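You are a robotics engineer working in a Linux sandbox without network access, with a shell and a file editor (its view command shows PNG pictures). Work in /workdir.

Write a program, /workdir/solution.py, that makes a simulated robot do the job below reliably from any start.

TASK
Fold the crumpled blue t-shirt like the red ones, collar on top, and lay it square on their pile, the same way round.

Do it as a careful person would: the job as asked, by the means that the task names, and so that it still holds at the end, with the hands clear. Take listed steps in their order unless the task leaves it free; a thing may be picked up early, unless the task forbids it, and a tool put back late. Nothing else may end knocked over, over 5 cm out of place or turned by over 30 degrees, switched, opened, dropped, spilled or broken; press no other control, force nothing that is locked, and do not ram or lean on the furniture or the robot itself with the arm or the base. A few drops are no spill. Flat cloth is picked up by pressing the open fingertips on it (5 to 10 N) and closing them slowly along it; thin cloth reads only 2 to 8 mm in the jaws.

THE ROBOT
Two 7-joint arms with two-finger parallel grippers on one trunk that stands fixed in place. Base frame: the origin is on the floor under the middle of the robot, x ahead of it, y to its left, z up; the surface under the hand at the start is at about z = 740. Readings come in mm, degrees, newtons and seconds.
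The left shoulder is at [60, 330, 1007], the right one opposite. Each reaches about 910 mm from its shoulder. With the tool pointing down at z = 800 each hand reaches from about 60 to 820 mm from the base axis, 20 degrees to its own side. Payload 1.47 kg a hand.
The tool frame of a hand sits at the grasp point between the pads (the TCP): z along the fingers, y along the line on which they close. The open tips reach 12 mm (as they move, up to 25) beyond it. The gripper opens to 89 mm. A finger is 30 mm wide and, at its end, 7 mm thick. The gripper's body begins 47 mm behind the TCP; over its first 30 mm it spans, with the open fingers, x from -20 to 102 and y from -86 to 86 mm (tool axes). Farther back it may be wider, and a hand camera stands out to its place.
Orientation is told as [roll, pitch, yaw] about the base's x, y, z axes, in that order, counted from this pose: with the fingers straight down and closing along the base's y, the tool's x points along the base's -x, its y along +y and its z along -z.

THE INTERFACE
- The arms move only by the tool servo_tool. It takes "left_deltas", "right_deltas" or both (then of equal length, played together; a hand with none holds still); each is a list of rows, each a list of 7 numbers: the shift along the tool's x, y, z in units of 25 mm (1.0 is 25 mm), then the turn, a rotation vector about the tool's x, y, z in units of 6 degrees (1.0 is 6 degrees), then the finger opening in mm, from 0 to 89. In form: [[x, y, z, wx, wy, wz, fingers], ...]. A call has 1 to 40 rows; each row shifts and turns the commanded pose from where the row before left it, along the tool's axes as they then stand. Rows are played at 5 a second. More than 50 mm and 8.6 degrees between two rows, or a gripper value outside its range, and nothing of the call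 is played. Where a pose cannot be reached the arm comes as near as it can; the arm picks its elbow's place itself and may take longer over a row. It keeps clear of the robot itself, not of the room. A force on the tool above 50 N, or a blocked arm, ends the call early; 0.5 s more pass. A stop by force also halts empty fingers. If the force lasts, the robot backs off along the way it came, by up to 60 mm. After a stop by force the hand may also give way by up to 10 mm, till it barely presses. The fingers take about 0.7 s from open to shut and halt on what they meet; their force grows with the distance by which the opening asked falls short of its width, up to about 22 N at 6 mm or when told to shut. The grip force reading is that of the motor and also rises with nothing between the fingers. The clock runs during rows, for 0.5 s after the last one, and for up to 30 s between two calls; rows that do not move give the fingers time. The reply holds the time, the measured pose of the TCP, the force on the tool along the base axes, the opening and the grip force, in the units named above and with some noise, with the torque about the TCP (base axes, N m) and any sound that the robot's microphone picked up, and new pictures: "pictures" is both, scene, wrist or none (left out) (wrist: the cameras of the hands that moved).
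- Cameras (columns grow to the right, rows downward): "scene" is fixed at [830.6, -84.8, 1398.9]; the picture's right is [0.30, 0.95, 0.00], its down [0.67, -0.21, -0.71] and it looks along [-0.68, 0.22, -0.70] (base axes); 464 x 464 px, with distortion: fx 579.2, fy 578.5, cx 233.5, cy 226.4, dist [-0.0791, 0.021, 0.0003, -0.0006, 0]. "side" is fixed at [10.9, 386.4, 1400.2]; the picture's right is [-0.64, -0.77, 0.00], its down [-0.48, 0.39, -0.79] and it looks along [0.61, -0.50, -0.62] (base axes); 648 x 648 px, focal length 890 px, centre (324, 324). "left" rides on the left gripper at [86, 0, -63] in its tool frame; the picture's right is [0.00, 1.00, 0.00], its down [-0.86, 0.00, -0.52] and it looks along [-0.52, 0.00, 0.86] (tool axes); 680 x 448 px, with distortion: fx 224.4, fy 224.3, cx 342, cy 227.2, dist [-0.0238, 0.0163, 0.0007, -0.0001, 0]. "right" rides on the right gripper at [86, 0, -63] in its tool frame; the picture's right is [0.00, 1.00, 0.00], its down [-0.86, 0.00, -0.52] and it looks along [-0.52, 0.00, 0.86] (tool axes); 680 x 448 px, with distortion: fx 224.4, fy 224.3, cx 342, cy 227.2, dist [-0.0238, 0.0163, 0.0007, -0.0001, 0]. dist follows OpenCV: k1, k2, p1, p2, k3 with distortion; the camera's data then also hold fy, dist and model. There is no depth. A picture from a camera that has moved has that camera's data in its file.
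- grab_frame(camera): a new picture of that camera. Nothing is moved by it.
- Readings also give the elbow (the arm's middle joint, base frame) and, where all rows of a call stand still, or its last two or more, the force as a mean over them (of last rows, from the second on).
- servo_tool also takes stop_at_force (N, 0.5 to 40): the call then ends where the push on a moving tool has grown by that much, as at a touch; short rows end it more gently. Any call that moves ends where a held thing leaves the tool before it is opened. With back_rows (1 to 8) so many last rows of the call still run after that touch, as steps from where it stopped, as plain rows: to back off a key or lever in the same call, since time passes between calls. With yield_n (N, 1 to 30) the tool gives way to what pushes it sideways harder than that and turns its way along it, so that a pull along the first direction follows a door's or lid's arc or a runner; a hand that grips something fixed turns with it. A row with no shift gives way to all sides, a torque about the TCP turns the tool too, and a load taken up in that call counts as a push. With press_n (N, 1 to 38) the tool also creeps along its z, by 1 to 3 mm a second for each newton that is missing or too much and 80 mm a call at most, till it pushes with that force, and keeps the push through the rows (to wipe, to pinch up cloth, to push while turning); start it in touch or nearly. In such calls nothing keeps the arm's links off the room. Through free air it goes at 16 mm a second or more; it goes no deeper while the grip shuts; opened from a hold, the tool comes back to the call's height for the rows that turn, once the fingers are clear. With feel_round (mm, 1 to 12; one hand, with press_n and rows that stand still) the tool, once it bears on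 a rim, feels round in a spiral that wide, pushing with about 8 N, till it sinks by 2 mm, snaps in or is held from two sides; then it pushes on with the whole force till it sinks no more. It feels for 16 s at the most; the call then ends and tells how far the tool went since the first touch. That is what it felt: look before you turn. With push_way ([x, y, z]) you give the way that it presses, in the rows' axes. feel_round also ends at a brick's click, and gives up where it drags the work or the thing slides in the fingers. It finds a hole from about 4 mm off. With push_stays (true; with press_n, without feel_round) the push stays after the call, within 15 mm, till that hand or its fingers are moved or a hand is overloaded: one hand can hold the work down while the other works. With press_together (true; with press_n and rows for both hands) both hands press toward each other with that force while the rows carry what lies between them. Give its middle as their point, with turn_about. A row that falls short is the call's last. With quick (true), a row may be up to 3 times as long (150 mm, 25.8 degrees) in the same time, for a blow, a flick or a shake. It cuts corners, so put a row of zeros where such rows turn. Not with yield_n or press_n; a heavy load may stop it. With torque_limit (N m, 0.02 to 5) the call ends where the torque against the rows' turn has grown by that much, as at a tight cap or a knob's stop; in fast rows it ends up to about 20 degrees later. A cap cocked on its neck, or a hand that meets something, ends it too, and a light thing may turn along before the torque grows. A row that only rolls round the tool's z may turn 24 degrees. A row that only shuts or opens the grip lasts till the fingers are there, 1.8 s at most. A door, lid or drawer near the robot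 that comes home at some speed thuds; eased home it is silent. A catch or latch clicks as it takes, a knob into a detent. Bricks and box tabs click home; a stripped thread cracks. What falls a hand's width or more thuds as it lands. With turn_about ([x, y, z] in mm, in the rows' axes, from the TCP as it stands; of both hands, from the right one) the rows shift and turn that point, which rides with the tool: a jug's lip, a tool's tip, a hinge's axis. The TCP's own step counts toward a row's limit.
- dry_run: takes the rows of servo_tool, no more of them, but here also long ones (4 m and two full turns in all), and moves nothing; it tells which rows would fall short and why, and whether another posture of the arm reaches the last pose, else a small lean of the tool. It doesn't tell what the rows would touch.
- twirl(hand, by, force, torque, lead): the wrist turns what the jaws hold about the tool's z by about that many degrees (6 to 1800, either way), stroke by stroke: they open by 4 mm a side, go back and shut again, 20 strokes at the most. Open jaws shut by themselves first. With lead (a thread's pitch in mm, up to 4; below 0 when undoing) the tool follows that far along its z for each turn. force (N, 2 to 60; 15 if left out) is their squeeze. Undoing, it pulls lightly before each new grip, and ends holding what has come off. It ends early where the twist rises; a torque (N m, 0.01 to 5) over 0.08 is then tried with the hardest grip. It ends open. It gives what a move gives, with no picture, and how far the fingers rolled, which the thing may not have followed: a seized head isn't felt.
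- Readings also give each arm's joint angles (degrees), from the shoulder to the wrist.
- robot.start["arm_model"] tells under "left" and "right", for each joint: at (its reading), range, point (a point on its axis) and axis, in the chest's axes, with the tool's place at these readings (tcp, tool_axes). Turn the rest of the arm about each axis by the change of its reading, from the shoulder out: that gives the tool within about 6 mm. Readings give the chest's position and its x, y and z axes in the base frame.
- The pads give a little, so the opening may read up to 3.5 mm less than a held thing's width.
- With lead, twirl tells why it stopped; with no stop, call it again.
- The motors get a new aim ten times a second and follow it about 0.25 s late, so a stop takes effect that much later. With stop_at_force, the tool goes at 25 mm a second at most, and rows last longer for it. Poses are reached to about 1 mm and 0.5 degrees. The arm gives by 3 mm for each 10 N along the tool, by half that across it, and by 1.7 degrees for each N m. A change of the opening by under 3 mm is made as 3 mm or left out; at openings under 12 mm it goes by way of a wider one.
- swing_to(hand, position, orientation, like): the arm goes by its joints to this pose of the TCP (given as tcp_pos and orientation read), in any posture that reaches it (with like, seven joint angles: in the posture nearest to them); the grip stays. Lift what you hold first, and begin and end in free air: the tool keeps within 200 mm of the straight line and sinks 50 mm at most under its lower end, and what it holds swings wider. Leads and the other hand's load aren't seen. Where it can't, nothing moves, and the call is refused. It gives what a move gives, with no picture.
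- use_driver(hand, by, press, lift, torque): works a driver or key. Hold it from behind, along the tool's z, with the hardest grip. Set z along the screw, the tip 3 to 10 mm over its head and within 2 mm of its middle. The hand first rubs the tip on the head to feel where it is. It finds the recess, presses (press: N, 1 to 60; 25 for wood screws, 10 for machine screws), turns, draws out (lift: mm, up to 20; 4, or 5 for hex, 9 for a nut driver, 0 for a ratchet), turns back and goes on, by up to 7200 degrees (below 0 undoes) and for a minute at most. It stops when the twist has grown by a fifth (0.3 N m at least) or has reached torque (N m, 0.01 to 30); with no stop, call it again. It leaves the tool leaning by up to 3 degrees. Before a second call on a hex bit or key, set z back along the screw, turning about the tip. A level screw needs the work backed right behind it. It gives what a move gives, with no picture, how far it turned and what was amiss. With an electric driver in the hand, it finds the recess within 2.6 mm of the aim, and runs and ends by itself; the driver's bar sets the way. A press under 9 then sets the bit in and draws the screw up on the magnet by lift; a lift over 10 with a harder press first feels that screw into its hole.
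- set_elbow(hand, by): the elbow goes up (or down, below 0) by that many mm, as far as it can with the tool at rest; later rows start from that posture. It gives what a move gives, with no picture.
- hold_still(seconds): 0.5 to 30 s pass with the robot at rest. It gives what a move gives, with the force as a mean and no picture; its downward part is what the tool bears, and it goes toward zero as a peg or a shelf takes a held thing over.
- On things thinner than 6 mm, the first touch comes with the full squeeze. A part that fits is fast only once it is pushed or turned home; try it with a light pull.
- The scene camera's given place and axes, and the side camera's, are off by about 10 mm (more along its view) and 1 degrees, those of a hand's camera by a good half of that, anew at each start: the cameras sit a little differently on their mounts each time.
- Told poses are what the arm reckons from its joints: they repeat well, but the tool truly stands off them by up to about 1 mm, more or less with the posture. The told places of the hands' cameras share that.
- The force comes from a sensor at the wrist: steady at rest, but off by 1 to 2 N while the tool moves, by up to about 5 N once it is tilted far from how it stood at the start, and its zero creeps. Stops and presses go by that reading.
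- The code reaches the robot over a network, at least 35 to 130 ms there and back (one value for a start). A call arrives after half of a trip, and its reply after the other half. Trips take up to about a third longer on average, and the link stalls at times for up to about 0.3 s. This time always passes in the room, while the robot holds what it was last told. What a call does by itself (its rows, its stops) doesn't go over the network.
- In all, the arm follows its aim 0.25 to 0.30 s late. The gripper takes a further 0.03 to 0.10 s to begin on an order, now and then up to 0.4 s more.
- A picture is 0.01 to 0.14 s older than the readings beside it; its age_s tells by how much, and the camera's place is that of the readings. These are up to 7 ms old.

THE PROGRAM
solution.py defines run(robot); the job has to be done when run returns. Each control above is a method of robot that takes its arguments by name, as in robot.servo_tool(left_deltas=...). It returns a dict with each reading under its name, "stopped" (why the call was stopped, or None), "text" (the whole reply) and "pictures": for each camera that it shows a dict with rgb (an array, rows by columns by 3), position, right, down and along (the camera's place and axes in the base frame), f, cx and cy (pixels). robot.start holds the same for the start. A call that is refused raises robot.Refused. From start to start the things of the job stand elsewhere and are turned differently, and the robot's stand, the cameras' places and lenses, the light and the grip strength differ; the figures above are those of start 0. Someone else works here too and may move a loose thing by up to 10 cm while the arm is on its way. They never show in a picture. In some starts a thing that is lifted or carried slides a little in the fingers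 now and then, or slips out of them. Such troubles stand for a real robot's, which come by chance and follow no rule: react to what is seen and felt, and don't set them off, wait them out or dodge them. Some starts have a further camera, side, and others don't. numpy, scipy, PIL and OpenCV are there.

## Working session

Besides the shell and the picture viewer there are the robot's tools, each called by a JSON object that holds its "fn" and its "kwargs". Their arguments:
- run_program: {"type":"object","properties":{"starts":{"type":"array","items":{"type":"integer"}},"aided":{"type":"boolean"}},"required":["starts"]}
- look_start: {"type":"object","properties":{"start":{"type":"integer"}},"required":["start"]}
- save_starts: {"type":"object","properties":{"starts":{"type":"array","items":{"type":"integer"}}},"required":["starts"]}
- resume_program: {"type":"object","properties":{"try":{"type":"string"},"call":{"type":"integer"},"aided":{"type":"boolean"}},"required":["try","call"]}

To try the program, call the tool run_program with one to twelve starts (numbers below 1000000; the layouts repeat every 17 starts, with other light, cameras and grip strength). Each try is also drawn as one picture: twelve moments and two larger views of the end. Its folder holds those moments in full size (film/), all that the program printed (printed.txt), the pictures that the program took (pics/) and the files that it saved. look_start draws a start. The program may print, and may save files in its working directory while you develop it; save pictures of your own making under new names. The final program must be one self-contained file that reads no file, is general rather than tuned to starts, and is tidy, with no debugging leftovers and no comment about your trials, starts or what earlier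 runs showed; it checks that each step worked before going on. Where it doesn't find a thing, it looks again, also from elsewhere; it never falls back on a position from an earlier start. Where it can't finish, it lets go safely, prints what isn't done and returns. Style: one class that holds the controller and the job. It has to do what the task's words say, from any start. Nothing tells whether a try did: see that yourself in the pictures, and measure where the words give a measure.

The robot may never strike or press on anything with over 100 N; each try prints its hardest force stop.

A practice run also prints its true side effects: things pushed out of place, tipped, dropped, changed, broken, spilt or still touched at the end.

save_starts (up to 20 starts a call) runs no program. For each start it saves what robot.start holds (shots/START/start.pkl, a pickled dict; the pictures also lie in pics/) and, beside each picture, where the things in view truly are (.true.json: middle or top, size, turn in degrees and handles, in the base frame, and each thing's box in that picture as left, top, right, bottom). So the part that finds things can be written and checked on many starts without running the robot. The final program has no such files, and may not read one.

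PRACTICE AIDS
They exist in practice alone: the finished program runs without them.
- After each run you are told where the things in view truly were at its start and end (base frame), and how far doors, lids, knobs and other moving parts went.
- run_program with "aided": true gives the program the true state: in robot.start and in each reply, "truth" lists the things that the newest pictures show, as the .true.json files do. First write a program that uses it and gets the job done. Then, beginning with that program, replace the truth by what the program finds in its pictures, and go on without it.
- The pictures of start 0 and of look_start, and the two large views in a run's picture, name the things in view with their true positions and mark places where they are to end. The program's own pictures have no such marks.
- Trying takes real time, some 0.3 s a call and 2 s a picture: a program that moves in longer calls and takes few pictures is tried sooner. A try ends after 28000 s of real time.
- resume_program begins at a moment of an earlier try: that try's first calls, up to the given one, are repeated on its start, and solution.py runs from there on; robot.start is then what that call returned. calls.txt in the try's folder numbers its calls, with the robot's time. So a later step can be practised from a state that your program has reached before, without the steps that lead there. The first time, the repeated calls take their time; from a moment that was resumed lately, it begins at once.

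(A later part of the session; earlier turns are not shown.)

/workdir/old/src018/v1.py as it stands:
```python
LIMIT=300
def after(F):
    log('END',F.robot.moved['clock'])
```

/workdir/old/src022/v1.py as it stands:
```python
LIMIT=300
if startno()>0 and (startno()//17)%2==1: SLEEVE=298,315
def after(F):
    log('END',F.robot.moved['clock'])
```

View /workdir/v/m1.png

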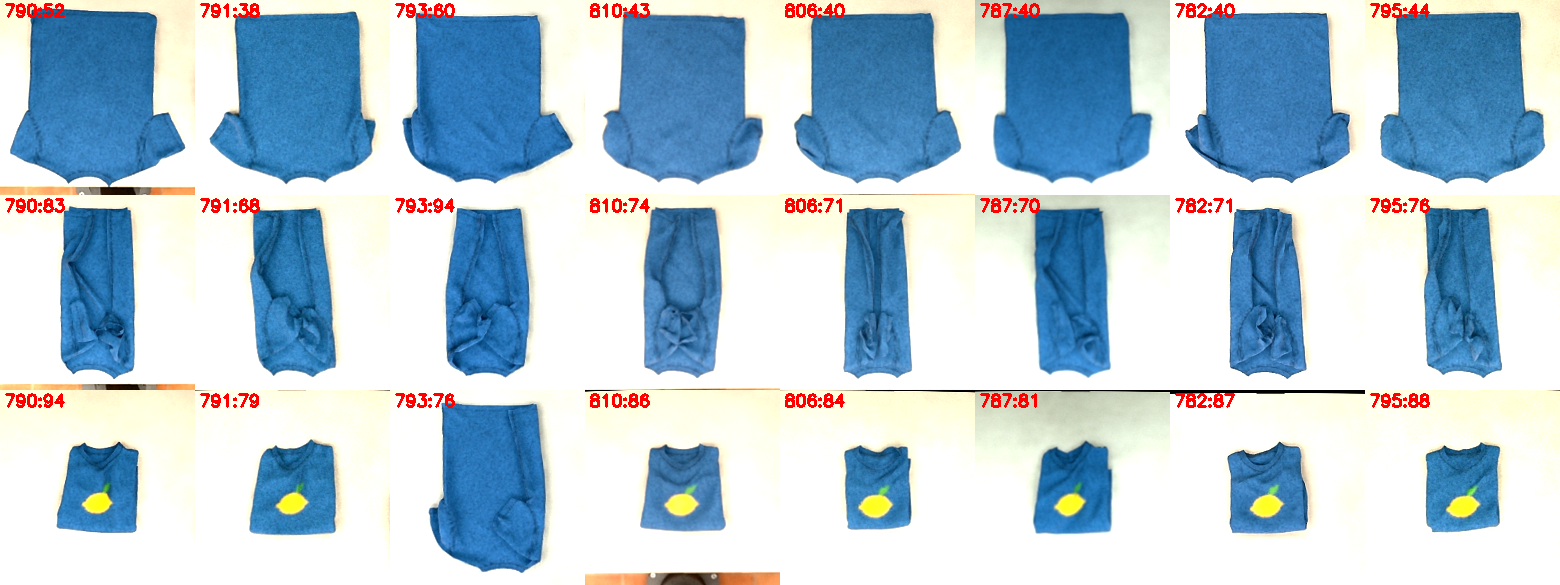

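View /workdir/v/m2.png

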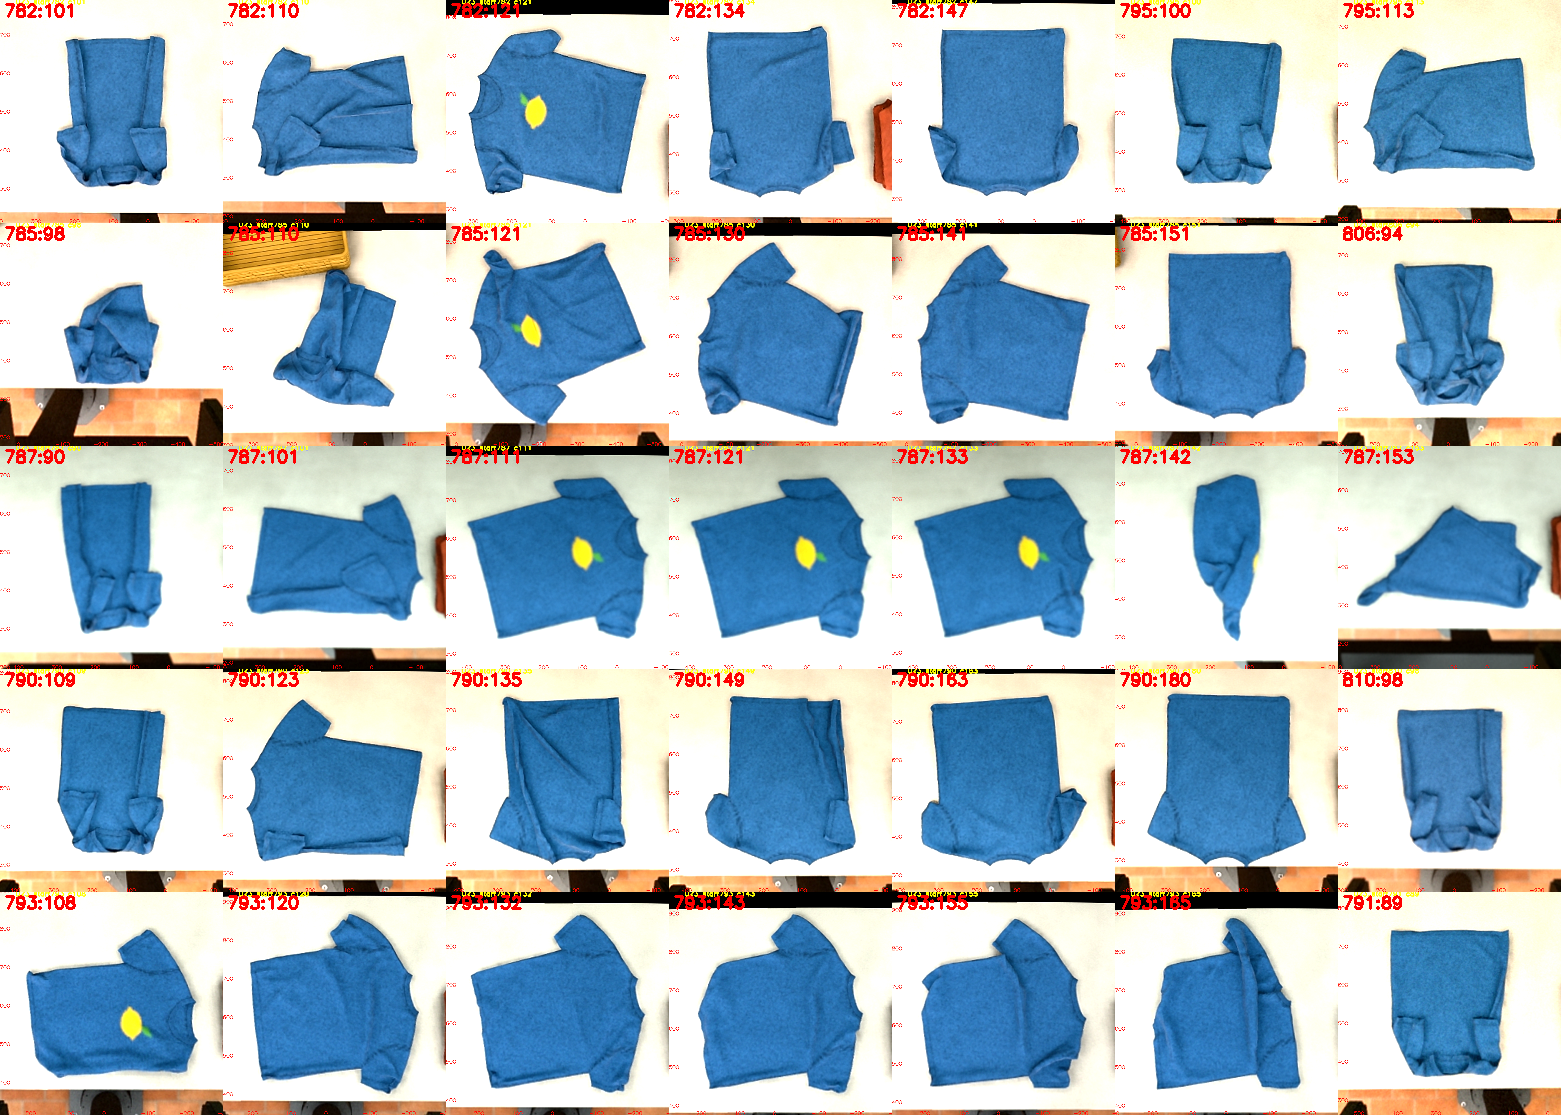

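```bash
cd /workdir && awk '/= shirt 111/{p=1} p' runs/023_start787/log.txt | grep -v -E '  J|print_in|lies_ready|TRUTH' | cut -c1-250 | head -48; for s in 782:101 795:100 806:94 787:90 790:109 810:98 791:89 796:109; do awk "/= shirt ${s#*:} /{p=1} p" runs/023_start${s%:*}/log.txt | grep -E '= shirt|match_out|next_lay' | head -3 | cut -c1-130 | tr '\n' ' '; echo; done
```

```text
  = shirt 111 (centre=542,146 face_up=True whole=True) area 140080.0
  = match_outline (overlap=0.935 hem=491,355 along=0.244,-0.97)
  = next_lay [shoulders l:(edge=710,-4.28 out=0.244,-0.97) r:(edge=467,-63.2 out=0.244,-0.97)]
>> lay_by_edge [] 
>> pinch [l:(edge=710,-4.28 out=0.244,-0.97) r:(edge=467,-63.2 out=0.244,-0.97)] 
112 t=288.7 re=2443 n6 l 718,-1,846 o-4,12,-166 F1,1,2 w47.7| r 474,-62,844 o-4,16,-166 F0,0,-0 w48.3| 
  = find_edge 710,-2.34
  = find_edge 467,-61.3
113 t=290.7 re=2452 n7 l 715,-4,768 o-3,12,-166 F-1,0,4 w47.7| r 473,-61,768 o-4,16,-166 F-0,-0,2 w48.3| 
114 t=291.5 re=2459 n1 l 715,-4,768 o-3,12,-166 F-1,0,4 w47.7| r 474,-62,768 o-4,16,-166 F-1,-0,4 w48.8| 
115 t=292.3 re=2467 n1 l 716,-5,767 o-3,12,-166 F-1,0,4 w47.7| r 474,-62,768 o-4,16,-166 F-1,-1,4 w48.8| 
116 t=293.1 re=2476 n1 l 716,-5,767 o-3,12,-166 F-1,0,4 w47.7| r 474,-62,768 o-4,16,-166 F-1,-1,4 w48.8| 
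117 t=294.0 re=2484 n1 l 716,-5,767 o-3,12,-166 F-1,0,6 w48.0| r 474,-62,768 o-4,16,-166 F-1,-0,4 w48.8| 
118 t=301.4 re=2596 n8 l 710,19,769 o-3,12,-166 F-0,0,5 w0.0| r 467,-38,770 o-4,16,-167 F-0,0,3 w4.0| 
119 t=303.6 re=2611 n4 l 710,18,835 o-4,12,-166 F0,0,0 w40.0| r 468,-40,839 o-4,16,-166 F0,-0,-0 w40.0| 
120 t=306.1 re=2613 n5 l 485,145,1186 o0,14,180 F-0,0,0 w88.8| r 400,-232,1024 o0,0,-180 F0,-0,0 w88.3| 
  = shirt 121 (centre=542,146 face_up=True whole=True) area 139032.0
  = match_outline (overlap=0.933 hem=492,355 along=0.24,-0.971)
  = next_lay [shoulders l:(edge=710,-9.62 out=0.24,-0.971) r:(edge=463,-51.2 out=0.24,-0.971)]
  = match_outline (overlap=0.933 hem=492,355 along=0.24,-0.971)
>> lay_by_edge [] 
>> pinch [l:(edge=710,-9.62 out=0.24,-0.971) r:(edge=463,-51.2 out=0.24,-0.971)] 
122 t=308.7 re=2619 n6 l 715,-10,839 o-4,12,-167 F0,0,-0 w48.3| r 470,-51,844 o-4,16,-167 F0,-0,0 w48.3| 
  = find_edge 710,-6.71
  = find_edge 463,-50.2
123 t=311.6 re=2634 n7 l 718,-7,772 o-3,12,-166 F0,0,0 w48.3| r 470,-50,768 o-4,16,-167 F0,-0,2 w48.8| 
124 t=312.4 re=2645 n1 l 718,-7,770 o-3,12,-166 F0,0,0 w48.3| r 470,-50,768 o-4,16,-167 F0,-0,2 w48.8| 
125 t=313.2 re=2651 n1 l 718,-7,769 o-3,12,-166 F-0,0,0 w48.3| r 470,-50,768 o-3,16,-167 F-1,-1,4 w48.8| 
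126 t=314.0 re=2657 n1 l 718,-7,768 o-3,12,-166 F-0,0,0 w48.3| r 470,-50,768 o-3,16,-167 F-1,-1,4 w48.8| 
127 t=314.8 re=2662 n1 l 718,-7,768 o-3,12,-166 F0,0,1 w48.3| r 470,-50,768 o-3,16,-167 F-1,-1,4 w48.8| 
128 t=315.6 re=2667 n1 l 718,-7,768 o-3,12,-166 F-0,1,2 w48.3| r 470,-50,768 o-3,16,-167 F-1,-1,4 w48.8| 
129 t=316.4 re=2673 n1 l 718,-7,768 o-3,12,-166 F-0,1,3 w48.3| r 470,-50,768 o-3,16,-167 F-1,-1,4 w48.8| 
130 t=323.8 re=2744 n8 l 712,17,769 o-3,12,-166 F0,0,3 w0.0| r 464,-26,770 o-4,16,-166 F-0,-0,3 w4.0| 
131 t=325.4 re=2757 n4 l 711,17,838 o-4,12,-166 F0,0,1 w40.0| r 464,-27,839 o-4,16,-166 F-0,-0,-0 w40.0| 
132 t=327.2 re=2759 n5 l 485,147,1190 o0,14,-180 F-1,0,1 w88.3| r 399,-231,1025 o0,0,180 F-0,-1,0 w88.3| 
  = shirt 133 (centre=541,147 face_up=True whole=True) area 137740.0
  = match_outline (overlap=0.926 hem=492,354 along=0.233,-0.973)
  = next_lay [tips l:(edge=345,313 out=-0.767,0.641) r:(edge=349,-30.9 out=-0.715,-0.699)]
  = match_outline (overlap=0.926 hem=492,354 along=0.233,-0.973)
>> fetch [] 
134 t=329.7 re=2764 n6 l 400,508,1025 o0,-0,180 F-0,0,0 w88.3| r 372,-12,864 o0,-0,-134 F-0,-0,-0 w55.7| 
135 t=334.7 re=2779 n11 r 372,-12,764 o-0,0,-135 F0,-0,1 w55.7| stopped in row 11 (right hand): the forc
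136 t=342.1 re=2837 n9 r 374,-10,767 o-0,0,-135 F-0,-1,9 w5.1| 
>> trail [right] 
137 t=344.1 re=2852 n3 l 400,508,1025 o0,-0,180 F0,0,-0 w88.3| 
138 t=346.9 re=2883 n10 l 400,508,1025 o0,-0,180 F-0,0,0 w88.3| r 373,-12,1181 o-0,0,-135 F-0,-0,-0 w5.1| 
139 t=351.6 re=2930 n20 r 324,139,788 o0,0,-119 F0,-0,-0 w5.1| 
140 t=353.0 re=2944 n4 r 325,138,858 o0,0,-119 F0,-0,-0 w40.3| 
  = shirt 101 (centre=501,91.6 face_up=False whole=True) area 94188.0   = match_outline (overlap=0.656 hem=708,96.8 along=-1,-0.0192)   = next_lay [tips l:(edge=314,-15.7 out=-0.866,-0.499) r:(edge=692,-28.6 out=0.828,-0.561)] 
  = shirt 100 (centre=513,139 face_up=False whole=True) area 94564.0   = match_outline (overlap=0.661 hem=715,135 along=-1,-0.00747)   = next_lay [tips l:(edge=332,38.2 out=-0.794,-0.608) r:(edge=678,0.404 out=0.766,-0.643)] 
  = shirt 94 (centre=499,9.62 face_up=False whole=True) area 84512.0   = match_outline (overlap=0.59 hem=716,9.62 along=-1,1.22e-16)   = next_lay [tips l:(edge=676,142 out=0.801,0.599) r:(edge=411,136 out=-0.483,0.876)] 
  = shirt 90 (centre=494,159 face_up=False whole=True) area 81572.0   = match_outline (overlap=0.568 hem=698,166 along=-0.999,-0.0487)   = next_lay [tips l:(edge=670,279 out=0.808,0.589) r:(edge=292,225 out=-0.936,0.352)] 
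  = shirt 109 (centre=526,148 face_up=False whole=True) area 93476.0   = match_outline (overlap=0.652 hem=723,131 along=-0.998,0.0698)   = next_lay [tips l:(edge=404,21.1 out=-0.548,-0.836) r:(edge=695,17.2 out=0.814,-0.581)] 
  = shirt 98 (centre=625,12.6 face_up=False whole=True) area 90588.0   = match_outline (overlap=0.627 hem=822,26 along=-0.998,-0.0581)   = next_lay [tips l:(edge=799,149 out=0.774,0.633) r:(edge=450,106 out=-0.816,0.579)] 
  = shirt 89 (centre=563,265 face_up=False whole=True) area 105256.0   = match_outline (overlap=0.734 hem=357,259 along=0.999,0.0361)   = next_lay [flank l:(edge=386,137 out=0.0361,-0.999) r:(edge=682,109 out=0.0361,-0.999)] 
  = shirt 109 (centre=548,15.8 face_up=False whole=True) area 80288.0   = match_outline (overlap=0.56 hem=332,15.8 along=1,0)   = next_lay [tips l:(edge=367,-81.7 out=-0.875,-0.484) r:(edge=711,-88.7 out=0.79,-0.613)] 
```

```bash
cd /workdir; ls; wc -l src/*.py; cat mk.sh; cat v1.py
```

```text
e.py
e1.py
e10.py
e11.py
e12.py
e13.py
e14.py
e15.py
e2.py
e3.py
e4.py
e5.py
e6.py
e7.py
e8.py
e9.py
ed.py
f.py
final.py
g.py
h.py
lib.py
m.py
mk.sh
mock.py
mont.py
o.py
old
orth.py
ov.sh
pics
runs
shots
solution.py
src
start0
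t1.py
t10.py
t11.py
t12.py
t13.py
t14.py
t15.py
t16.py
t17.py
t18.py
t19.py
t2.py
t20.py
t21.py
t22.py
t3.py
t4.py
t5.py
t6.py
t7.py
t8.py
t9.py
v
v1.py
v2.py
w.py
z.py
  110 src/a_head.py
  297 src/b_ctrl.py
  180 src/c_see.py
  319 src/d_spread.py
   91 src/dev.py
  305 src/e_fold.py
 1302 total
#!/bin/bash
cd /workdir; cat src/[a-e]_*.py > final.py; cat final.py src/dev.py $1 > solution.py
LIMIT=460
_pk=ShirtFolder.package; _lp=ShirtFolder.lies_on_pile; _fs=ShirtFolder.fold_sides
def pk(F,*a):
    r=_pk(F,*a)
    if (startno()//17)%2==0 and F.slack==0: r.fault=99
    return r
def lp(F,*a): return _lp(F,*a) and F.slack>0
def fs(F,*a):
    if F.slack>0 and F.__dict__.get('once'): log('READY2',F.now['clock']); raise Enough()
    r=_fs(F,*a); F.once=r is not None; return r
if startno()>0: ShirtFolder.package=pk; ShirtFolder.lies_on_pile=lp; ShirtFolder.fold_sides=fs
def after(F):
    log('END',F.robot.moved['clock'])
```

```bash
cd /workdir; cat src/a_head.py src/b_ctrl.py
```

```text
"""Spread out a crumpled t-shirt, fold it like those on the pile and lay it on top of them.

Lengths are in mm and angles in degrees, in the base frame. A pose is the array
[x, y, z, heading, lean_x, lean_y, opening]: the point between the fingertips, the way
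in which the hand's camera stands out, the way and angle by which the wrist leans from
upright, and the opening of the fingers.
"""
from copy import copy
from types import SimpleNamespace

import cv2
import numpy as np
from scipy import ndimage
from scipy.optimize import least_squares, minimize
from scipy.spatial.distance import cdist
from scipy.spatial.transform import Rotation

SIDE = {'left': 1, 'right': -1}
OTHER = {'left': 'right', 'right': 'left'}
SHOULDER = {hand: np.array([60.0, 330.0 * side, 1007.0]) for hand, side in SIDE.items()}
TABLE = 740.0
TIP = 24.5                  # the nearly shut fingertips lie this far beyond the TCP
FINGER_ARC = 0.003          # they fall short of that by this times (opening - 30) squared
UPPER_ARM, FOREARM = 298.0, 351.0
REACH = 170.0, 632.0        # least and greatest span from the shoulder to the forearm's end
ROOM = 72.0                 # least distance between the middle lines of the two arms
TWIST = 166.0               # greatest turn of a hand from facing away from its shoulder
CAMERA = np.array([86.0, 0.0, -63.0])
FINGER_MARKS = np.array([[14, -48.8, 12], [-14.8, -44.7, 12], [14, 48.8, 12], [-14.8, 44.7, 12]])

FAST = dict(step=110, turn=22, quick=True)
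STEADY = dict(step=44, turn=8)
GENTLE = dict(step=32, turn=8)

CELL = 2.0                  # plan views: columns run along x, rows along y
CORNER = np.array([100.0, -1100.0])
GRID = CORNER + CELL * np.stack(np.meshgrid(np.arange(500), np.arange(1000)), -1)

# Half the outline of the flat shirt: (from the hem toward the collar, from the middle outward).
HALF_OUTLINE = [(0, 157), (252, 157), (252, 195), (330, 228), (392, 145), (432, 49), (424, 0)]
OUTLINE = np.array(HALF_OUTLINE + [(v, -u) for v, u in HALF_OUTLINE[-2::-1]], float)
LENGTH = 432.0
BEND = 19.0                 # cloth that a fold along the shirt takes up
ONWARD = 35.0               # lean of a hand that lays a turned edge down

PATIENCE = 850.0            # seconds after which a folded shirt is not opened again
TIME_LIMIT = 1100.0         # seconds after which the shirt is not spread again


def unit(vector):
    return np.asarray(vector, float) / np.linalg.norm(vector)


def way(angle):
    return np.array([np.cos(np.radians(angle)), np.sin(np.radians(angle))])


def angle_of(vector):
    return np.degrees(np.arctan2(vector[1], vector[0]))


def left_of(vector):
    return np.array([-vector[1], vector[0]])


def wrap(angle, turn=360):
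    return (angle + turn / 2) % turn - turn / 2


def tool_frame(pose):
    """The TCP and the tool's axes (as columns) at a pose."""
    turn = Rotation.from_rotvec([-pose[5], pose[4], 0], degrees=True)
    axes = (turn * Rotation.from_euler('z', pose[3], degrees=True)).as_matrix() * [1, -1, -1]
    return pose[:3] - TIP * axes[:, 2], axes


def project(picture, points):
    """Pixels of base-frame points; (-9, -9) for those far outside the picture."""
    ray = (points - picture['position']) @ np.array([picture[k] for k in ('right', 'down', 'along')]).T
    x, y = (ray[..., k] / np.maximum(ray[..., 2], 1.0) for k in (0, 1))
    k1, k2, p1, p2, k3 = picture.get('dist', (0, 0, 0, 0, 0))
    r2 = x * x + y * y
    gain = 1 + r2 * (k1 + r2 * (k2 + r2 * k3))
    column = picture['cx'] + picture['f'] * (x * gain + 2 * p1 * x * y + p2 * (r2 + 2 * x * x))
    row = picture['cy'] + picture.get('fy', picture['f']) * (y * gain + 2 * p2 * x * y + p1 * (r2 + 2 * y * y))
    return np.where((r2 < 4)[..., None], np.stack([column, row], -1), -9.0)


def remounted(picture, error):
    """The picture with its camera shifted and turned by error, given in the camera's axes."""
    axes = np.array([picture[k] for k in ('right', 'down', 'along')]).T
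    right, down, along = (axes @ Rotation.from_rotvec(error[3:], degrees=True).as_matrix()).T
    return dict(picture, position=picture['position'] + axes @ error[:3], right=right, down=down, along=along)


def largest_patch(mask):
    labels, count = ndimage.label(mask)
    return labels == 1 + np.argmax(np.bincount(labels.ravel())[1:]) if count else mask


def area(mask):
    return mask.sum() * CELL ** 2


def mask_at(mask, points):
    """The values of a plan view's mask at points of the table."""
    cells = np.moveaxis((points - CORNER) / CELL, -1, 0)[::-1]
    return ndimage.map_coordinates(mask.astype(np.float32), cells, order=1) > 0.5


class ShirtFolder:
    """Drives both arms and does the job."""

    def __init__(self, robot):
        self.robot = robot
        self.now = robot.start
        self.aim = {hand: self.measured(hand, 89.0) for hand in SIDE}
        self.mount = {hand: np.zeros(6) for hand in SIDE}
        self.pile = None
        self.table_edge = None
        self.free_side = 1      # side of the pile on which the work is done; 1 is the left
        self.middle = 0.0       # y of the working place beside the pile
        self.collar_x = None    # x of the collar when the shirt lies ready to be folded
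        self.trailing = None    # the way in which the free corners of the shirt were left to trail
        self.slack = 0          # by how much the checks are eased in later attempts

    # ------------------------------------------------------------------ moving

    def measured(self, hand, opening):
        """The pose that the newest readings tell."""
        tcp = np.array(self.now[hand + '_tcp_pos'], float)
        axes = Rotation.from_euler('xyz', self.now[hand + '_orientation'], degrees=True).as_matrix() * [-1, 1, -1]
        back = -axes[:, 2]
        lean = back[:2] / max(np.linalg.norm(back[:2]), 1e-9) * np.degrees(np.arccos(np.clip(back[2], -1, 1)))
        heading = angle_of(Rotation.from_rotvec([lean[1], -lean[0], 0], degrees=True).apply(axes[:, 0]))
        wound = angle_of(tcp - SHOULDER[hand]) + SIDE[hand] * self.now[hand + '_joint angles'][6]
        return np.r_[tcp + TIP * axes[:, 2], wound + wrap(heading - wound), lean, opening]

    def force(self, hand):
        return np.array(self.now[hand + '_wrist_force'], float)

    def holds(self, hand):
        return self.aim[hand][6] == 0 and 1.8 < self.now[hand + '_gripper_width'] < 30

    @staticmethod
    def wrist_joints(hand, pose):
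        """Where the wrist's two joints are at a pose: the one on the tool's axis and the one at the forearm's end."""
        tcp, axes = tool_frame(pose)
        wrist = tcp - 247 * axes[:, 2]
        home = SHOULDER[hand] - wrist
        return wrist, wrist + 76 * unit(home - (home @ axes[:, 2]) * axes[:, 2])

    def in_reach(self, hand, pose):
        return REACH[0] < np.linalg.norm(self.wrist_joints(hand, pose)[1] - SHOULDER[hand]) < REACH[1]

    def arm_points(self, hand, pose):
        """Points along the arm at a pose, from the camera to the shoulder, with the elbow up."""
        tcp, axes = tool_frame(pose)
        wrist, forearm = self.wrist_joints(hand, pose)
        span, ahead = np.linalg.norm(forearm - SHOULDER[hand]), unit(forearm - SHOULDER[hand])
        along = min((UPPER_ARM ** 2 - FOREARM ** 2 + span ** 2) / (2 * span), UPPER_ARM)
        elbow = SHOULDER[hand] + along * ahead + np.sqrt(UPPER_ARM ** 2 - along ** 2) * unit([0, 0, 1] - ahead[2] * ahead)
        chain = [tcp + 0.7 * axes @ CAMERA, tcp - 80 * axes[:, 2], wrist, forearm, elbow, SHOULDER[hand]]
        return np.concatenate([np.linspace(a, b, 14) for a, b in zip(chain, chain[1:])])

    @staticmethod
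    def pose(point, height, heading, lean=(0, 0), opening=0):
        """The pose whose lowest fingertip corner is at that height over the table."""
        pose = np.r_[point, TABLE + height, heading, lean, opening].astype(float)
        pose[2] += 14 * abs(tool_frame(pose)[1][2, 0])
        return pose

    def reaching(self, hand, point, height, heading, lean=(0, 0), opening=0):
        """Like pose, with the wrist leaning toward its shoulder, or away from it, as far as the reach asks."""
        span = np.linalg.norm(self.wrist_joints(hand, self.pose(point, height, heading, lean))[1] - SHOULDER[hand])
        home = unit(SHOULDER[hand][:2] - point) * np.sign(span - np.mean(REACH))
        for extra in range(0, 80, 2):
            pose = self.pose(point, height, heading, lean + extra * home, opening)
            if self.in_reach(hand, pose) or np.linalg.norm(pose[4:6]) > (66 if height < 150 else 80):
                break
        return pose

    def shifted(self, hand, shift, opening=None):
        """The hand's pose after a shift, leaning as far as the reach then asks."""
        pose = self.aim[hand]
        height = pose[2] - self.pose(pose[:2], 0, pose[3], pose[4:6])[2]
        return self.reaching(hand, pose[:2] + shift[:2], height + shift[2], pose[3], pose[4:6],
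                             pose[6] if opening is None else opening)

    def play(self, tracks, pressing=False, **options):
        """Play one pose a row. True if the hands got to the last one."""
        for first in range(0, len(next(iter(tracks.values()))), 40):
            rows = {}
            for hand, track in tracks.items():
                rows[hand + '_deltas'] = []
                tcp, axes = tool_frame(self.aim[hand])
                for pose in track[first:first + 40]:
                    next_tcp, next_axes = tool_frame(pose)
                    turn = Rotation.from_matrix(axes.T @ next_axes).as_rotvec(degrees=True)
                    rows[hand + '_deltas'].append(np.r_[(next_tcp - tcp) @ axes / 25, turn / 6, pose[6]].tolist())
                    tcp, axes = next_tcp, next_axes
            self.now = self.robot.servo_tool(**rows, **options)
            arrived = not self.now['stopped']
            for hand, track in tracks.items():
                told = track[first:first + 40][-1]
                off = self.measured(hand, told[6]) - told
                if self.now['stopped'] or np.abs(off).max() > (15 if pressing else 4):
                    self.aim[hand] = told + off
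                else:
                    self.aim[hand] = told if pressing else told + 0.6 * off
                arrived = arrived and np.abs(off).max() < 20
            if not arrived:
                return False
        return True

    def go(self, ways, step, turn, **options):
        """Move through waypoints, the hands in step with each other."""
        count = max(len(poses) for poses in ways.values())
        ways = {hand: np.array([self.aim[hand]] + poses + poses[-1:] * (count - len(poses)))
                for hand, poses in ways.items()}
        tracks = {hand: [] for hand in ways}
        for k in range(count):
            legs = [poses[k + 1] - poses[k] for poses in ways.values()]
            rows = max(max(np.linalg.norm(leg[:3]) / step, np.linalg.norm(leg[3:6]) / turn) for leg in legs)
            rows = max(1, int(np.ceil(rows)))
            for hand, poses in ways.items():
                part = np.linspace(poses[k], poses[k + 1], rows + 1)[1:]
                part[:, 6] = poses[k + 1][6]
                tracks[hand] += list(part)
        return self.play(tracks, **options)

    def unwind(self):
        """Swing an empty arm back into its plain posture if its joints have wound up against each other."""
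        joints = {hand: self.now[hand + '_joint angles'] for hand in SIDE}
        wound = [hand for hand, angles in joints.items() if not (-70 < angles[2] < 35 and abs(angles[4]) < 70 and angles[5] > 0)]
        if wound:
            self.go({hand: [self.clear_of_table(hand), self.parked(hand)] for hand in SIDE}, **FAST)
        for hand in wound:
            tcp = tool_frame(self.parked(hand))[0]
            turn = float(-SIDE[hand] * angle_of(tcp - SHOULDER[hand]))
            try:
                self.now = self.robot.swing_to(hand=hand, position=tcp.tolist(), orientation=[0, 0, 180],
                                               like=[turn, -27, 0, 133, 0, 74, turn])
            except self.robot.Refused:
                continue
            self.aim[hand] = self.measured(hand, self.aim[hand][6])

    def clear_of_table(self, hand, height=130):
        return self.shifted(hand, [0, 0, max(0, TABLE + height - self.aim[hand][2])])

    def parked(self, hand):
        return self.pose([400, np.clip(self.middle + 370 * SIDE[hand], -620, 620)], 260, 0, opening=89)

    def view_pose(self, hand, point):
        """The pose from which the hand's camera has about 600 mm of table round the point in view."""
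        for extra in range(40):
            tilt = 14 + min(extra, 12)
            camera = np.r_[point[0] + 12 - 11 * (tilt - 14), point[1], TABLE + 530]
            camera += 12 * max(0, extra - 12) * unit(SHOULDER[hand] - camera)
            pose = np.array([0, 0, 0, 0, -tilt, 0, 89.0])
            tcp, axes = tool_frame(pose)
            pose[:3] = camera - tcp - axes @ CAMERA
            if self.in_reach(hand, pose):
                break
        return pose

    # ------------------------------------------------------------------ gripping

    def off_pile(self, points):
        """How far points lie outside the pile's outline; below 0 inside it."""
        along = way(self.pile.angle)
        local = np.abs((points - self.pile.centre) @ np.array([along, left_of(along)]).T)
        return (local - [self.pile.length / 2 + 6, self.pile.width / 2 + 6]).max(-1)

    def grip_posture(self, hand, spot, roll=4):
        """Heading and lean with which the fingers close across the spot's edge, the outer one lowest; or None.

        The hand tilts about its closing line where the spot is far; if that is not
        enough, the closing line gives way.
        """
        if self.off_pile(spot.edge + np.outer([74 - spot.depth, -spot.depth], spot.out)).min() < 0:
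            return None
        ahead = angle_of(spot.edge - SHOULDER[hand][:2])
        wish = ahead if spot.heading is None else np.clip(spot.heading, ahead - TWIST + 90, ahead + TWIST - 90)
        square = wish + wrap(angle_of(spot.out) + 90 - wish, 180)
        options = [(abs(swing - spot.swing) + 0.7 * (tilt - spot.tilt) + 0.6 * more, swing, tilt, more)
                   for swing in range(-70, 71, 10) for tilt in range(spot.tilt, 57, 4) for more in (0, 8, 16)
                   if abs(square + swing - ahead) <= TWIST]
        for _, swing, tilt, more in sorted(options):
            across = left_of(way(square + swing))
            lean = -tilt * way(square + swing) + min(roll + more, 24) * across * np.sign(across @ spot.out)
            if self.in_reach(hand, self.pose(spot.edge + (22 - spot.depth) * spot.out, 0, square + swing, lean)):
                return square + swing, lean
        return None

    def can_take(self, spots):
        """Whether both hands reach their spots and can lift them, with neither under the other's arm or close to it."""
        for hand, spot in spots.items():
            own, other = (each.edge - SHOULDER[hand][:2] for each in (spot, spots[OTHER[hand]]))
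            if other @ own < own @ own and SIDE[hand] * other @ left_of(unit(own)) > -70:
                return False
        postures = {hand: self.grip_posture(hand, spot) for hand, spot in spots.items()}
        return all(postures.values()) and all(cdist(*(
            self.arm_points(hand, self.pose(spot.edge - 36 * spot.out, height, *postures[hand]))
            for hand, spot in spots.items())).min() > ROOM for height in (0, 90))

    def find_edge(self, hand, spot, within=25):
        """The spot's edge as the hand's newest picture shows it; None if it isn't there any more."""
        steps = np.arange(-within - 20.0, within + 21)
        points = spot.edge + steps[:, None, None] * spot.out + np.linspace(-12, 12, 13)[:, None] * left_of(spot.out)
        blue = self.colours(self.now['pictures'][hand], hand, points, spot.thick).blue
        inside = np.nonzero(blue.sum(1) >= 3)[0]
        if len(inside) == 0 or abs(steps[inside[-1]]) > within:
            return None
        return spot.edge + steps[inside[-1]] * spot.out

    def pinch(self, spots, width=48):
        """Take the cloth by its edge, one spot for each hand. True if every hand holds it.

        The inner finger pins the cloth at the spot's depth while the outer one slides in
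        along the table and turns the edge up.
        """
        postures = {hand: self.grip_posture(hand, spot, np.degrees(spot.thick / width)) for hand, spot in spots.items()}
        if not all(postures.values()):
            return False

        def at(hand, opening, height):
            spot, (heading, lean) = spots[hand], postures[hand]
            axes = tool_frame(self.pose(spot.edge, 0, heading, lean))[1]
            outward = axes[:, 1] * np.sign(axes[:2, 1] @ spot.out)
            point = spot.edge - spot.depth * spot.out + outward[:2] * opening / 2
            point = point + axes[:2, 0] * np.clip(56 * axes[2, 0], -14, 14)
            return self.pose(point, height + abs(outward[2]) * opening / 2, heading, lean, opening)

        self.unwind()
        ways = {}
        for hand in SIDE:
            if hand in spots:
                hover = at(hand, width, 75)
                beside = self.reaching(hand, hover[:2] + [0, 70 * SIDE[hand]], 145, hover[3], hover[4:6], width)
                ways[hand] = [self.clear_of_table(hand), beside, hover]
            else:
                ways[hand] = [self.clear_of_table(hand), self.parked(hand)]
        if not self.go(ways, **FAST, pictures='wrist'):
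            return False
        for hand, spot in spots.items():
            edge = self.find_edge(hand, spot)
            if edge is None:
                return False
            overhang = self.table_edge + 4 - (edge + (width - spot.depth) * spot.out)[0]
            spot.edge = edge + [np.clip(overhang, 0, 90), 0]

        idle = {hand: self.force(hand)[2] for hand in spots}
        low = {hand: -1.5 for hand in spots}
        tracks = {hand: [*np.linspace(self.aim[hand], at(hand, width, 24), 4)[1:],
                         *(at(hand, width, height) for height in (8, 1, -1.5, -1.5))] for hand in spots}
        for _ in range(10):
            if not self.play(tracks, pressing=True):
                return False
            pushes = {hand: self.force(hand)[2] - idle[hand] for hand in spots}
            if all(2.8 < push < 6.3 for push in pushes.values()):
                break
            for hand, push in pushes.items():
                low[hand] += np.clip(0.25 * (push - 4.4), -0.9, 1.5) * (not 2.8 < push < 6.3)
            tracks = {hand: [at(hand, width, low[hand])] for hand in spots}
        if max(pushes.values()) > 9:
            return False

        def rise(spot, opening):
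            reach = FINGER_ARC * ((width - 30) ** 2 - max(opening - 30, 0) ** 2)
            return max(reach, spot.ease * (1 - opening / width) ** 3)

        openings = np.r_[np.linspace(width, 13, round(width / 8)), 0, 0]
        tracks = {hand: [np.r_[at(hand, ahead, low[hand] + rise(spot, ahead))[:6], opening]
                         for opening, ahead in zip(openings, np.r_[openings[1:], 0])] for hand, spot in spots.items()}
        return self.play(tracks, pressing=True) and all(self.holds(hand) for hand in spots)

    def grab(self, hand, point):
        """Feel down onto the cloth at the point and pinch up what lies there. True if the hand holds it."""
        def at(height):
            return self.reaching(hand, point, height, angle_of(point - SHOULDER[hand][:2]), opening=56)

        self.unwind()
        other = OTHER[hand]
        if not self.go({hand: [self.clear_of_table(hand, 170), at(170), at(100)],
                        other: [self.clear_of_table(other), self.parked(other)]}, **FAST):
            return False
        self.go({hand: [at(-8)]}, step=10, turn=8, stop_at_force=4)
        self.play({hand: [np.r_[self.aim[hand][:6], opening] for opening in (56, 56, 48, 40, 32, 24, 16, 0, 0)]}, press_n=8)
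        return self.holds(hand)

    def let_go(self):
        """Open the fingers that are shut and take the hands up."""
        ways = {hand: [self.shifted(hand, [0, 0, 2], 40), self.shifted(hand, [0, 0, 6], 40),
                       self.shifted(hand, [0, 0, 70], 40)] for hand in SIDE if self.aim[hand][6] == 0}
        if ways:
            self.go(ways, **STEADY)

    @staticmethod
    def spot(edge, out, depth=26, thick=3, heading=None, swing=0, tilt=0, ease=1):
        """A place to grip: a point of the edge, the way out from the cloth, and the posture wished for.

        The inner finger is set down depth inside the edge, and the hand rises by ease as it shuts.
        """
        return SimpleNamespace(edge=edge, out=unit(out), depth=depth, thick=thick,
                               heading=heading, swing=swing, tilt=tilt, ease=ease)
```

```bash
cd /workdir; cat src/c_see.py
```

```text
    # ------------------------------------------------------------------ seeing

    def calibrate(self, hand, picture):
        """Find how the camera sits on its mount from where it sees the open fingertips."""
        zoom, origin = 4, np.array([int(picture['cx']) - 190, int(picture['cy']) + 15])
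        crop = picture['rgb'][origin[1]:origin[1] + 130, origin[0]:origin[0] + 380].max(2).astype(np.float32)
        light = cv2.resize(crop, None, fx=zoom, fy=zoom, interpolation=cv2.INTER_CUBIC)
        black = np.percentile(light, 8)
        darker = light < (ndimage.maximum_filter(light, 6 * zoom + 1) + black) / 2
        marks = []
        for side in (-1, 1):
            finger = largest_patch((light < black + 22) & (side * (np.arange(380 * zoom) - 190 * zoom) > 0))
            rows, columns = np.nonzero(finger | darker & ndimage.maximum_filter(finger, 3 * zoom + 1))
            if len(rows) == 0:
                return False
            end = rows < rows.min() + 65 * zoom
            inmost = (side * columns[end]).min()
            marks += [(columns[rows < rows.min() + 2 * zoom].mean(), rows.min()),
                      (side * inmost, rows[end & (side * columns < inmost + 1.5 * zoom)].mean())]
        marks = (np.array(marks) + 0.5) / zoom - 0.5 + origin
        tcp, axes = tool_frame(self.measured(hand, 89))
        weight = np.array([[1.5, 2.5], [2.5, 0.75]] * 2)
        fit = least_squares(lambda error: np.r_[
            ((project(remounted(picture, error), tcp + FINGER_MARKS @ axes.T) - marks) * weight).ravel(),
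            error / [4, 4, 8, 0.6, 0.6, 0.6]], np.zeros(6))
        if fit.cost < 20:
            self.mount[hand] = fit.x
        return fit.cost < 20

    def colours(self, picture, hand, points, height):
        """What colour the picture shows at points that lie that high over the table."""
        rgb = cv2.GaussianBlur(picture['rgb'], (3, 3), 0).astype(np.float32)
        pale = rgb[::4, ::4].reshape(-1, 3)
        pale = pale[(pale.max(1) > 60) & (pale.min(1) > 0.66 * pale.max(1))]
        if len(pale):
            rgb *= 150 / np.median(pale, 0)
        points = np.concatenate([points, np.full(points.shape[:2] + (1,), TABLE + height)], -1)
        pixels = project(remounted(picture, self.mount[hand]), points).astype(np.float32)
        r, g, b = np.moveaxis(cv2.remap(rgb, pixels, None, cv2.INTER_LINEAR), -1, 0)
        bright = np.maximum(np.maximum(r, g), b)
        return SimpleNamespace(
            blue=(b - r > 0.22 * (b + r + 20)) & (b > 1.05 * g),
            red=(r - g > 0.22 * (r + g + 20)) & (r > 1.9 * b),
            yellow=(g - b > 0.42 * (g + b + 20)) & (r > g) & (g > 0.66 * r),
            bare=(bright > 75) & (np.minimum(np.minimum(r, g), b) > 0.78 * bright),
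            seen=bright > 0)

    def shirt_in(self, picture, hand, height=4):
        """The blue shirt in plan view, or None."""
        plan = self.colours(picture, hand, GRID, height)
        mask = largest_patch(ndimage.binary_opening(plan.blue))
        if area(mask) < 8000:
            return None
        yellow = plan.yellow & ndimage.maximum_filter(mask, 21)
        mask |= ndimage.binary_closing(mask | yellow, iterations=3) & ndimage.maximum_filter(yellow, 9)
        mask = largest_patch(ndimage.binary_fill_holes(mask))
        rim = cv2.findContours(mask.astype(np.uint8), cv2.RETR_EXTERNAL, cv2.CHAIN_APPROX_NONE)[0][0]
        return SimpleNamespace(mask=mask, rim=CORNER + CELL * rim[:, 0], centre=GRID[mask].mean(0),
                               face_up=area(yellow) > 120, mark=GRID[yellow].mean(0) if yellow.any() else None,
                               whole=not (ndimage.binary_dilation(mask, iterations=3) & ~plan.seen).any())

    def picture_of(self, point):
        """A picture from above by the nearer hand, with the other one out of the way."""
        hand = 'left' if point[1] > 0 else 'right'
        for _ in range(3):
            self.unwind()
            if self.go({each: [self.clear_of_table(each), self.view_pose(each, point) if each == hand else self.parked(each)]
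                        for each in SIDE}, **FAST):
                break
        return self.robot.grab_frame(camera=hand)['pictures'][hand], hand

    def look(self, point, height=4):
        """Look down on the shirt, which is thought to be near the point."""
        guesses = [point + shift for shift in ((0, 0), (0, 300), (0, -300), (-150, 0), (150, 0))]
        for attempt in range(5):
            point = guesses.pop(0)
            picture, hand = self.picture_of(point)
            if self.follow_pile(picture, hand, 35):
                self.choose_place()
            shirt = self.shirt_in(picture, hand, height)
            if shirt is not None:
                middle = (shirt.rim.min(0) + shirt.rim.max(0)) / 2
                if attempt > 1 or shirt.whole and np.abs(middle - point).max() < 130:
                    return shirt
                guesses.insert(0, middle)
        raise RuntimeError('the blue shirt is not to be seen')

    def print_in(self, picture, hand):
        """Place, turn and size of the yellow print on the pile, or None."""
        plan = self.colours(picture, hand, GRID, 41)
        mask = largest_patch(plan.yellow & ndimage.binary_fill_holes(plan.red | ~plan.seen)
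                             & ndimage.maximum_filter(plan.red, 21))
        mask = ndimage.binary_fill_holes(mask)
        if not 2000 < area(mask) < 5000:
            return None
        (xx, xy), (_, yy) = np.cov(GRID[mask].T)
        return SimpleNamespace(centre=GRID[mask].mean(0), angle=angle_of([xx - yy, 2 * xy]) / 2, area=area(mask))

    def pile_in(self, picture, hand):
        """The pile of red shirts: its middle, the way its collar points and its print, or None."""
        mark = self.print_in(picture, hand)
        if mark is None:
            return None
        plan = self.colours(picture, hand, GRID, 34)
        near = np.linalg.norm(GRID - mark.centre, axis=-1) < 230
        mask = largest_patch(ndimage.binary_opening(ndimage.binary_fill_holes(plan.red & near), iterations=4))
        if not 30000 < area(mask) < 52000:
            return None
        centre, size, turn = cv2.minAreaRect(GRID[mask].astype(np.float32))
        offset = np.array(centre) - mark.centre
        angle = angle_of(offset) + wrap(turn - angle_of(offset), 90)
        return SimpleNamespace(centre=mark.centre + (offset @ way(angle)) * way(angle), angle=angle, mark=mark,
                               length=max(size), width=min(size))

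    def follow_pile(self, picture, hand, least):
        """Take note if the picture shows that the pile's print has moved by more than least. True if so."""
        mark, pile = self.print_in(picture, hand), self.pile
        if mark is None or mark.area < 0.85 * pile.mark.area or np.linalg.norm(mark.centre - pile.mark.centre) < least:
            return False
        pile.angle += wrap(mark.angle - pile.mark.angle, 180)
        pile.centre = mark.centre + np.linalg.norm(pile.centre - pile.mark.centre) * way(pile.angle)
        pile.mark = mark
        return True

    def edge_in(self, picture, hand, y):
        """x of the table's near edge, or None."""
        xs = np.arange(self.pile.centre[0] + 100, 60, -2.0)
        points = np.stack(np.meshgrid(xs, y + np.arange(-150.0, 151, 10)), -1)
        plan = self.colours(picture, hand, points, 0)
        off = ~(plan.bare | plan.blue) & plan.seen
        beyond = np.nonzero(ndimage.minimum_filter1d(off.mean(0), 9, origin=-4) > 0.7)[0]
        return xs[beyond[0]] if len(beyond) else None

    @staticmethod
    def match_outline(shirt):
        """Lay the flat shirt's outline over what is seen: overlap (0 to 1), hem middle, way to the collar."""
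        points = GRID[::3, ::3][shirt.mask[::3, ::3]]
        pattern = np.zeros((480, 480), np.uint8)
        cv2.fillPoly(pattern, [np.round(OUTLINE + [20, 240]).astype(np.int32)], 1)
        smooth = cv2.GaussianBlur(pattern.astype(np.float32), (0, 0), 4)
        middle = np.argwhere(pattern)[:, 1].mean() - 20

        def miss(guess):
            along = way(guess[2])
            local = (points - guess[:2]) @ np.array([left_of(along), along]).T + [240, 20]
            both = ndimage.map_coordinates(smooth, local.T, order=1).sum() * (3 * CELL) ** 2
            return -both / (pattern.sum() + area(shirt.mask) - both)

        guesses = sorted((np.r_[shirt.centre - middle * way(turn), turn] for turn in range(0, 360, 12)), key=miss)
        best = min((minimize(miss, guess, method='Nelder-Mead', options=dict(
            initial_simplex=guess + np.vstack([np.zeros(3), np.diag([20, 20, 5])]), xatol=0.5, fatol=1e-3))
            for guess in guesses[:6]), key=lambda result: result.fun)
        return SimpleNamespace(overlap=-best.fun, hem=best.x[:2], along=way(best.x[2]))

    @staticmethod
    def profile(shirt, origin, along):
        """The shirt's edges in a frame with v from origin along that way and u to the left of it.

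        sides(a, b) gives the two outermost u for each v from a to b, ends(a, b) the two
        outermost v for each u from a to b; they are 0 where there is no cloth.
        """
        v, u = np.meshgrid(np.arange(-150.0, 600), np.arange(-320.0, 321))
        cloth = mask_at(shirt.mask, origin + v[..., None] * along + u[..., None] * left_of(along))

        def extremes(values, axis, first):
            table = np.array([np.where(cloth, values, 1e4).min(axis), np.where(cloth, values, -1e4).max(axis)])
            table[:, ~cloth.any(axis)] = 0
            return lambda a, b: table[:, int(a) - first:int(b) - first + 1]

        return SimpleNamespace(sides=extremes(u, 0, -150), ends=extremes(v, 1, -320),
                               at=lambda v, u: origin + v * along + u * left_of(along))

    @staticmethod
    def extreme(shirt, out):
        """The point of the shirt that lies farthest out that way."""
        depth = shirt.rim @ out
        front = shirt.rim[depth > depth.max() - 5]
        front = front[np.linalg.norm(front - shirt.rim[depth.argmax()], axis=1) < 45].mean(0)
        return front + (depth.max() - front @ out) * out
```

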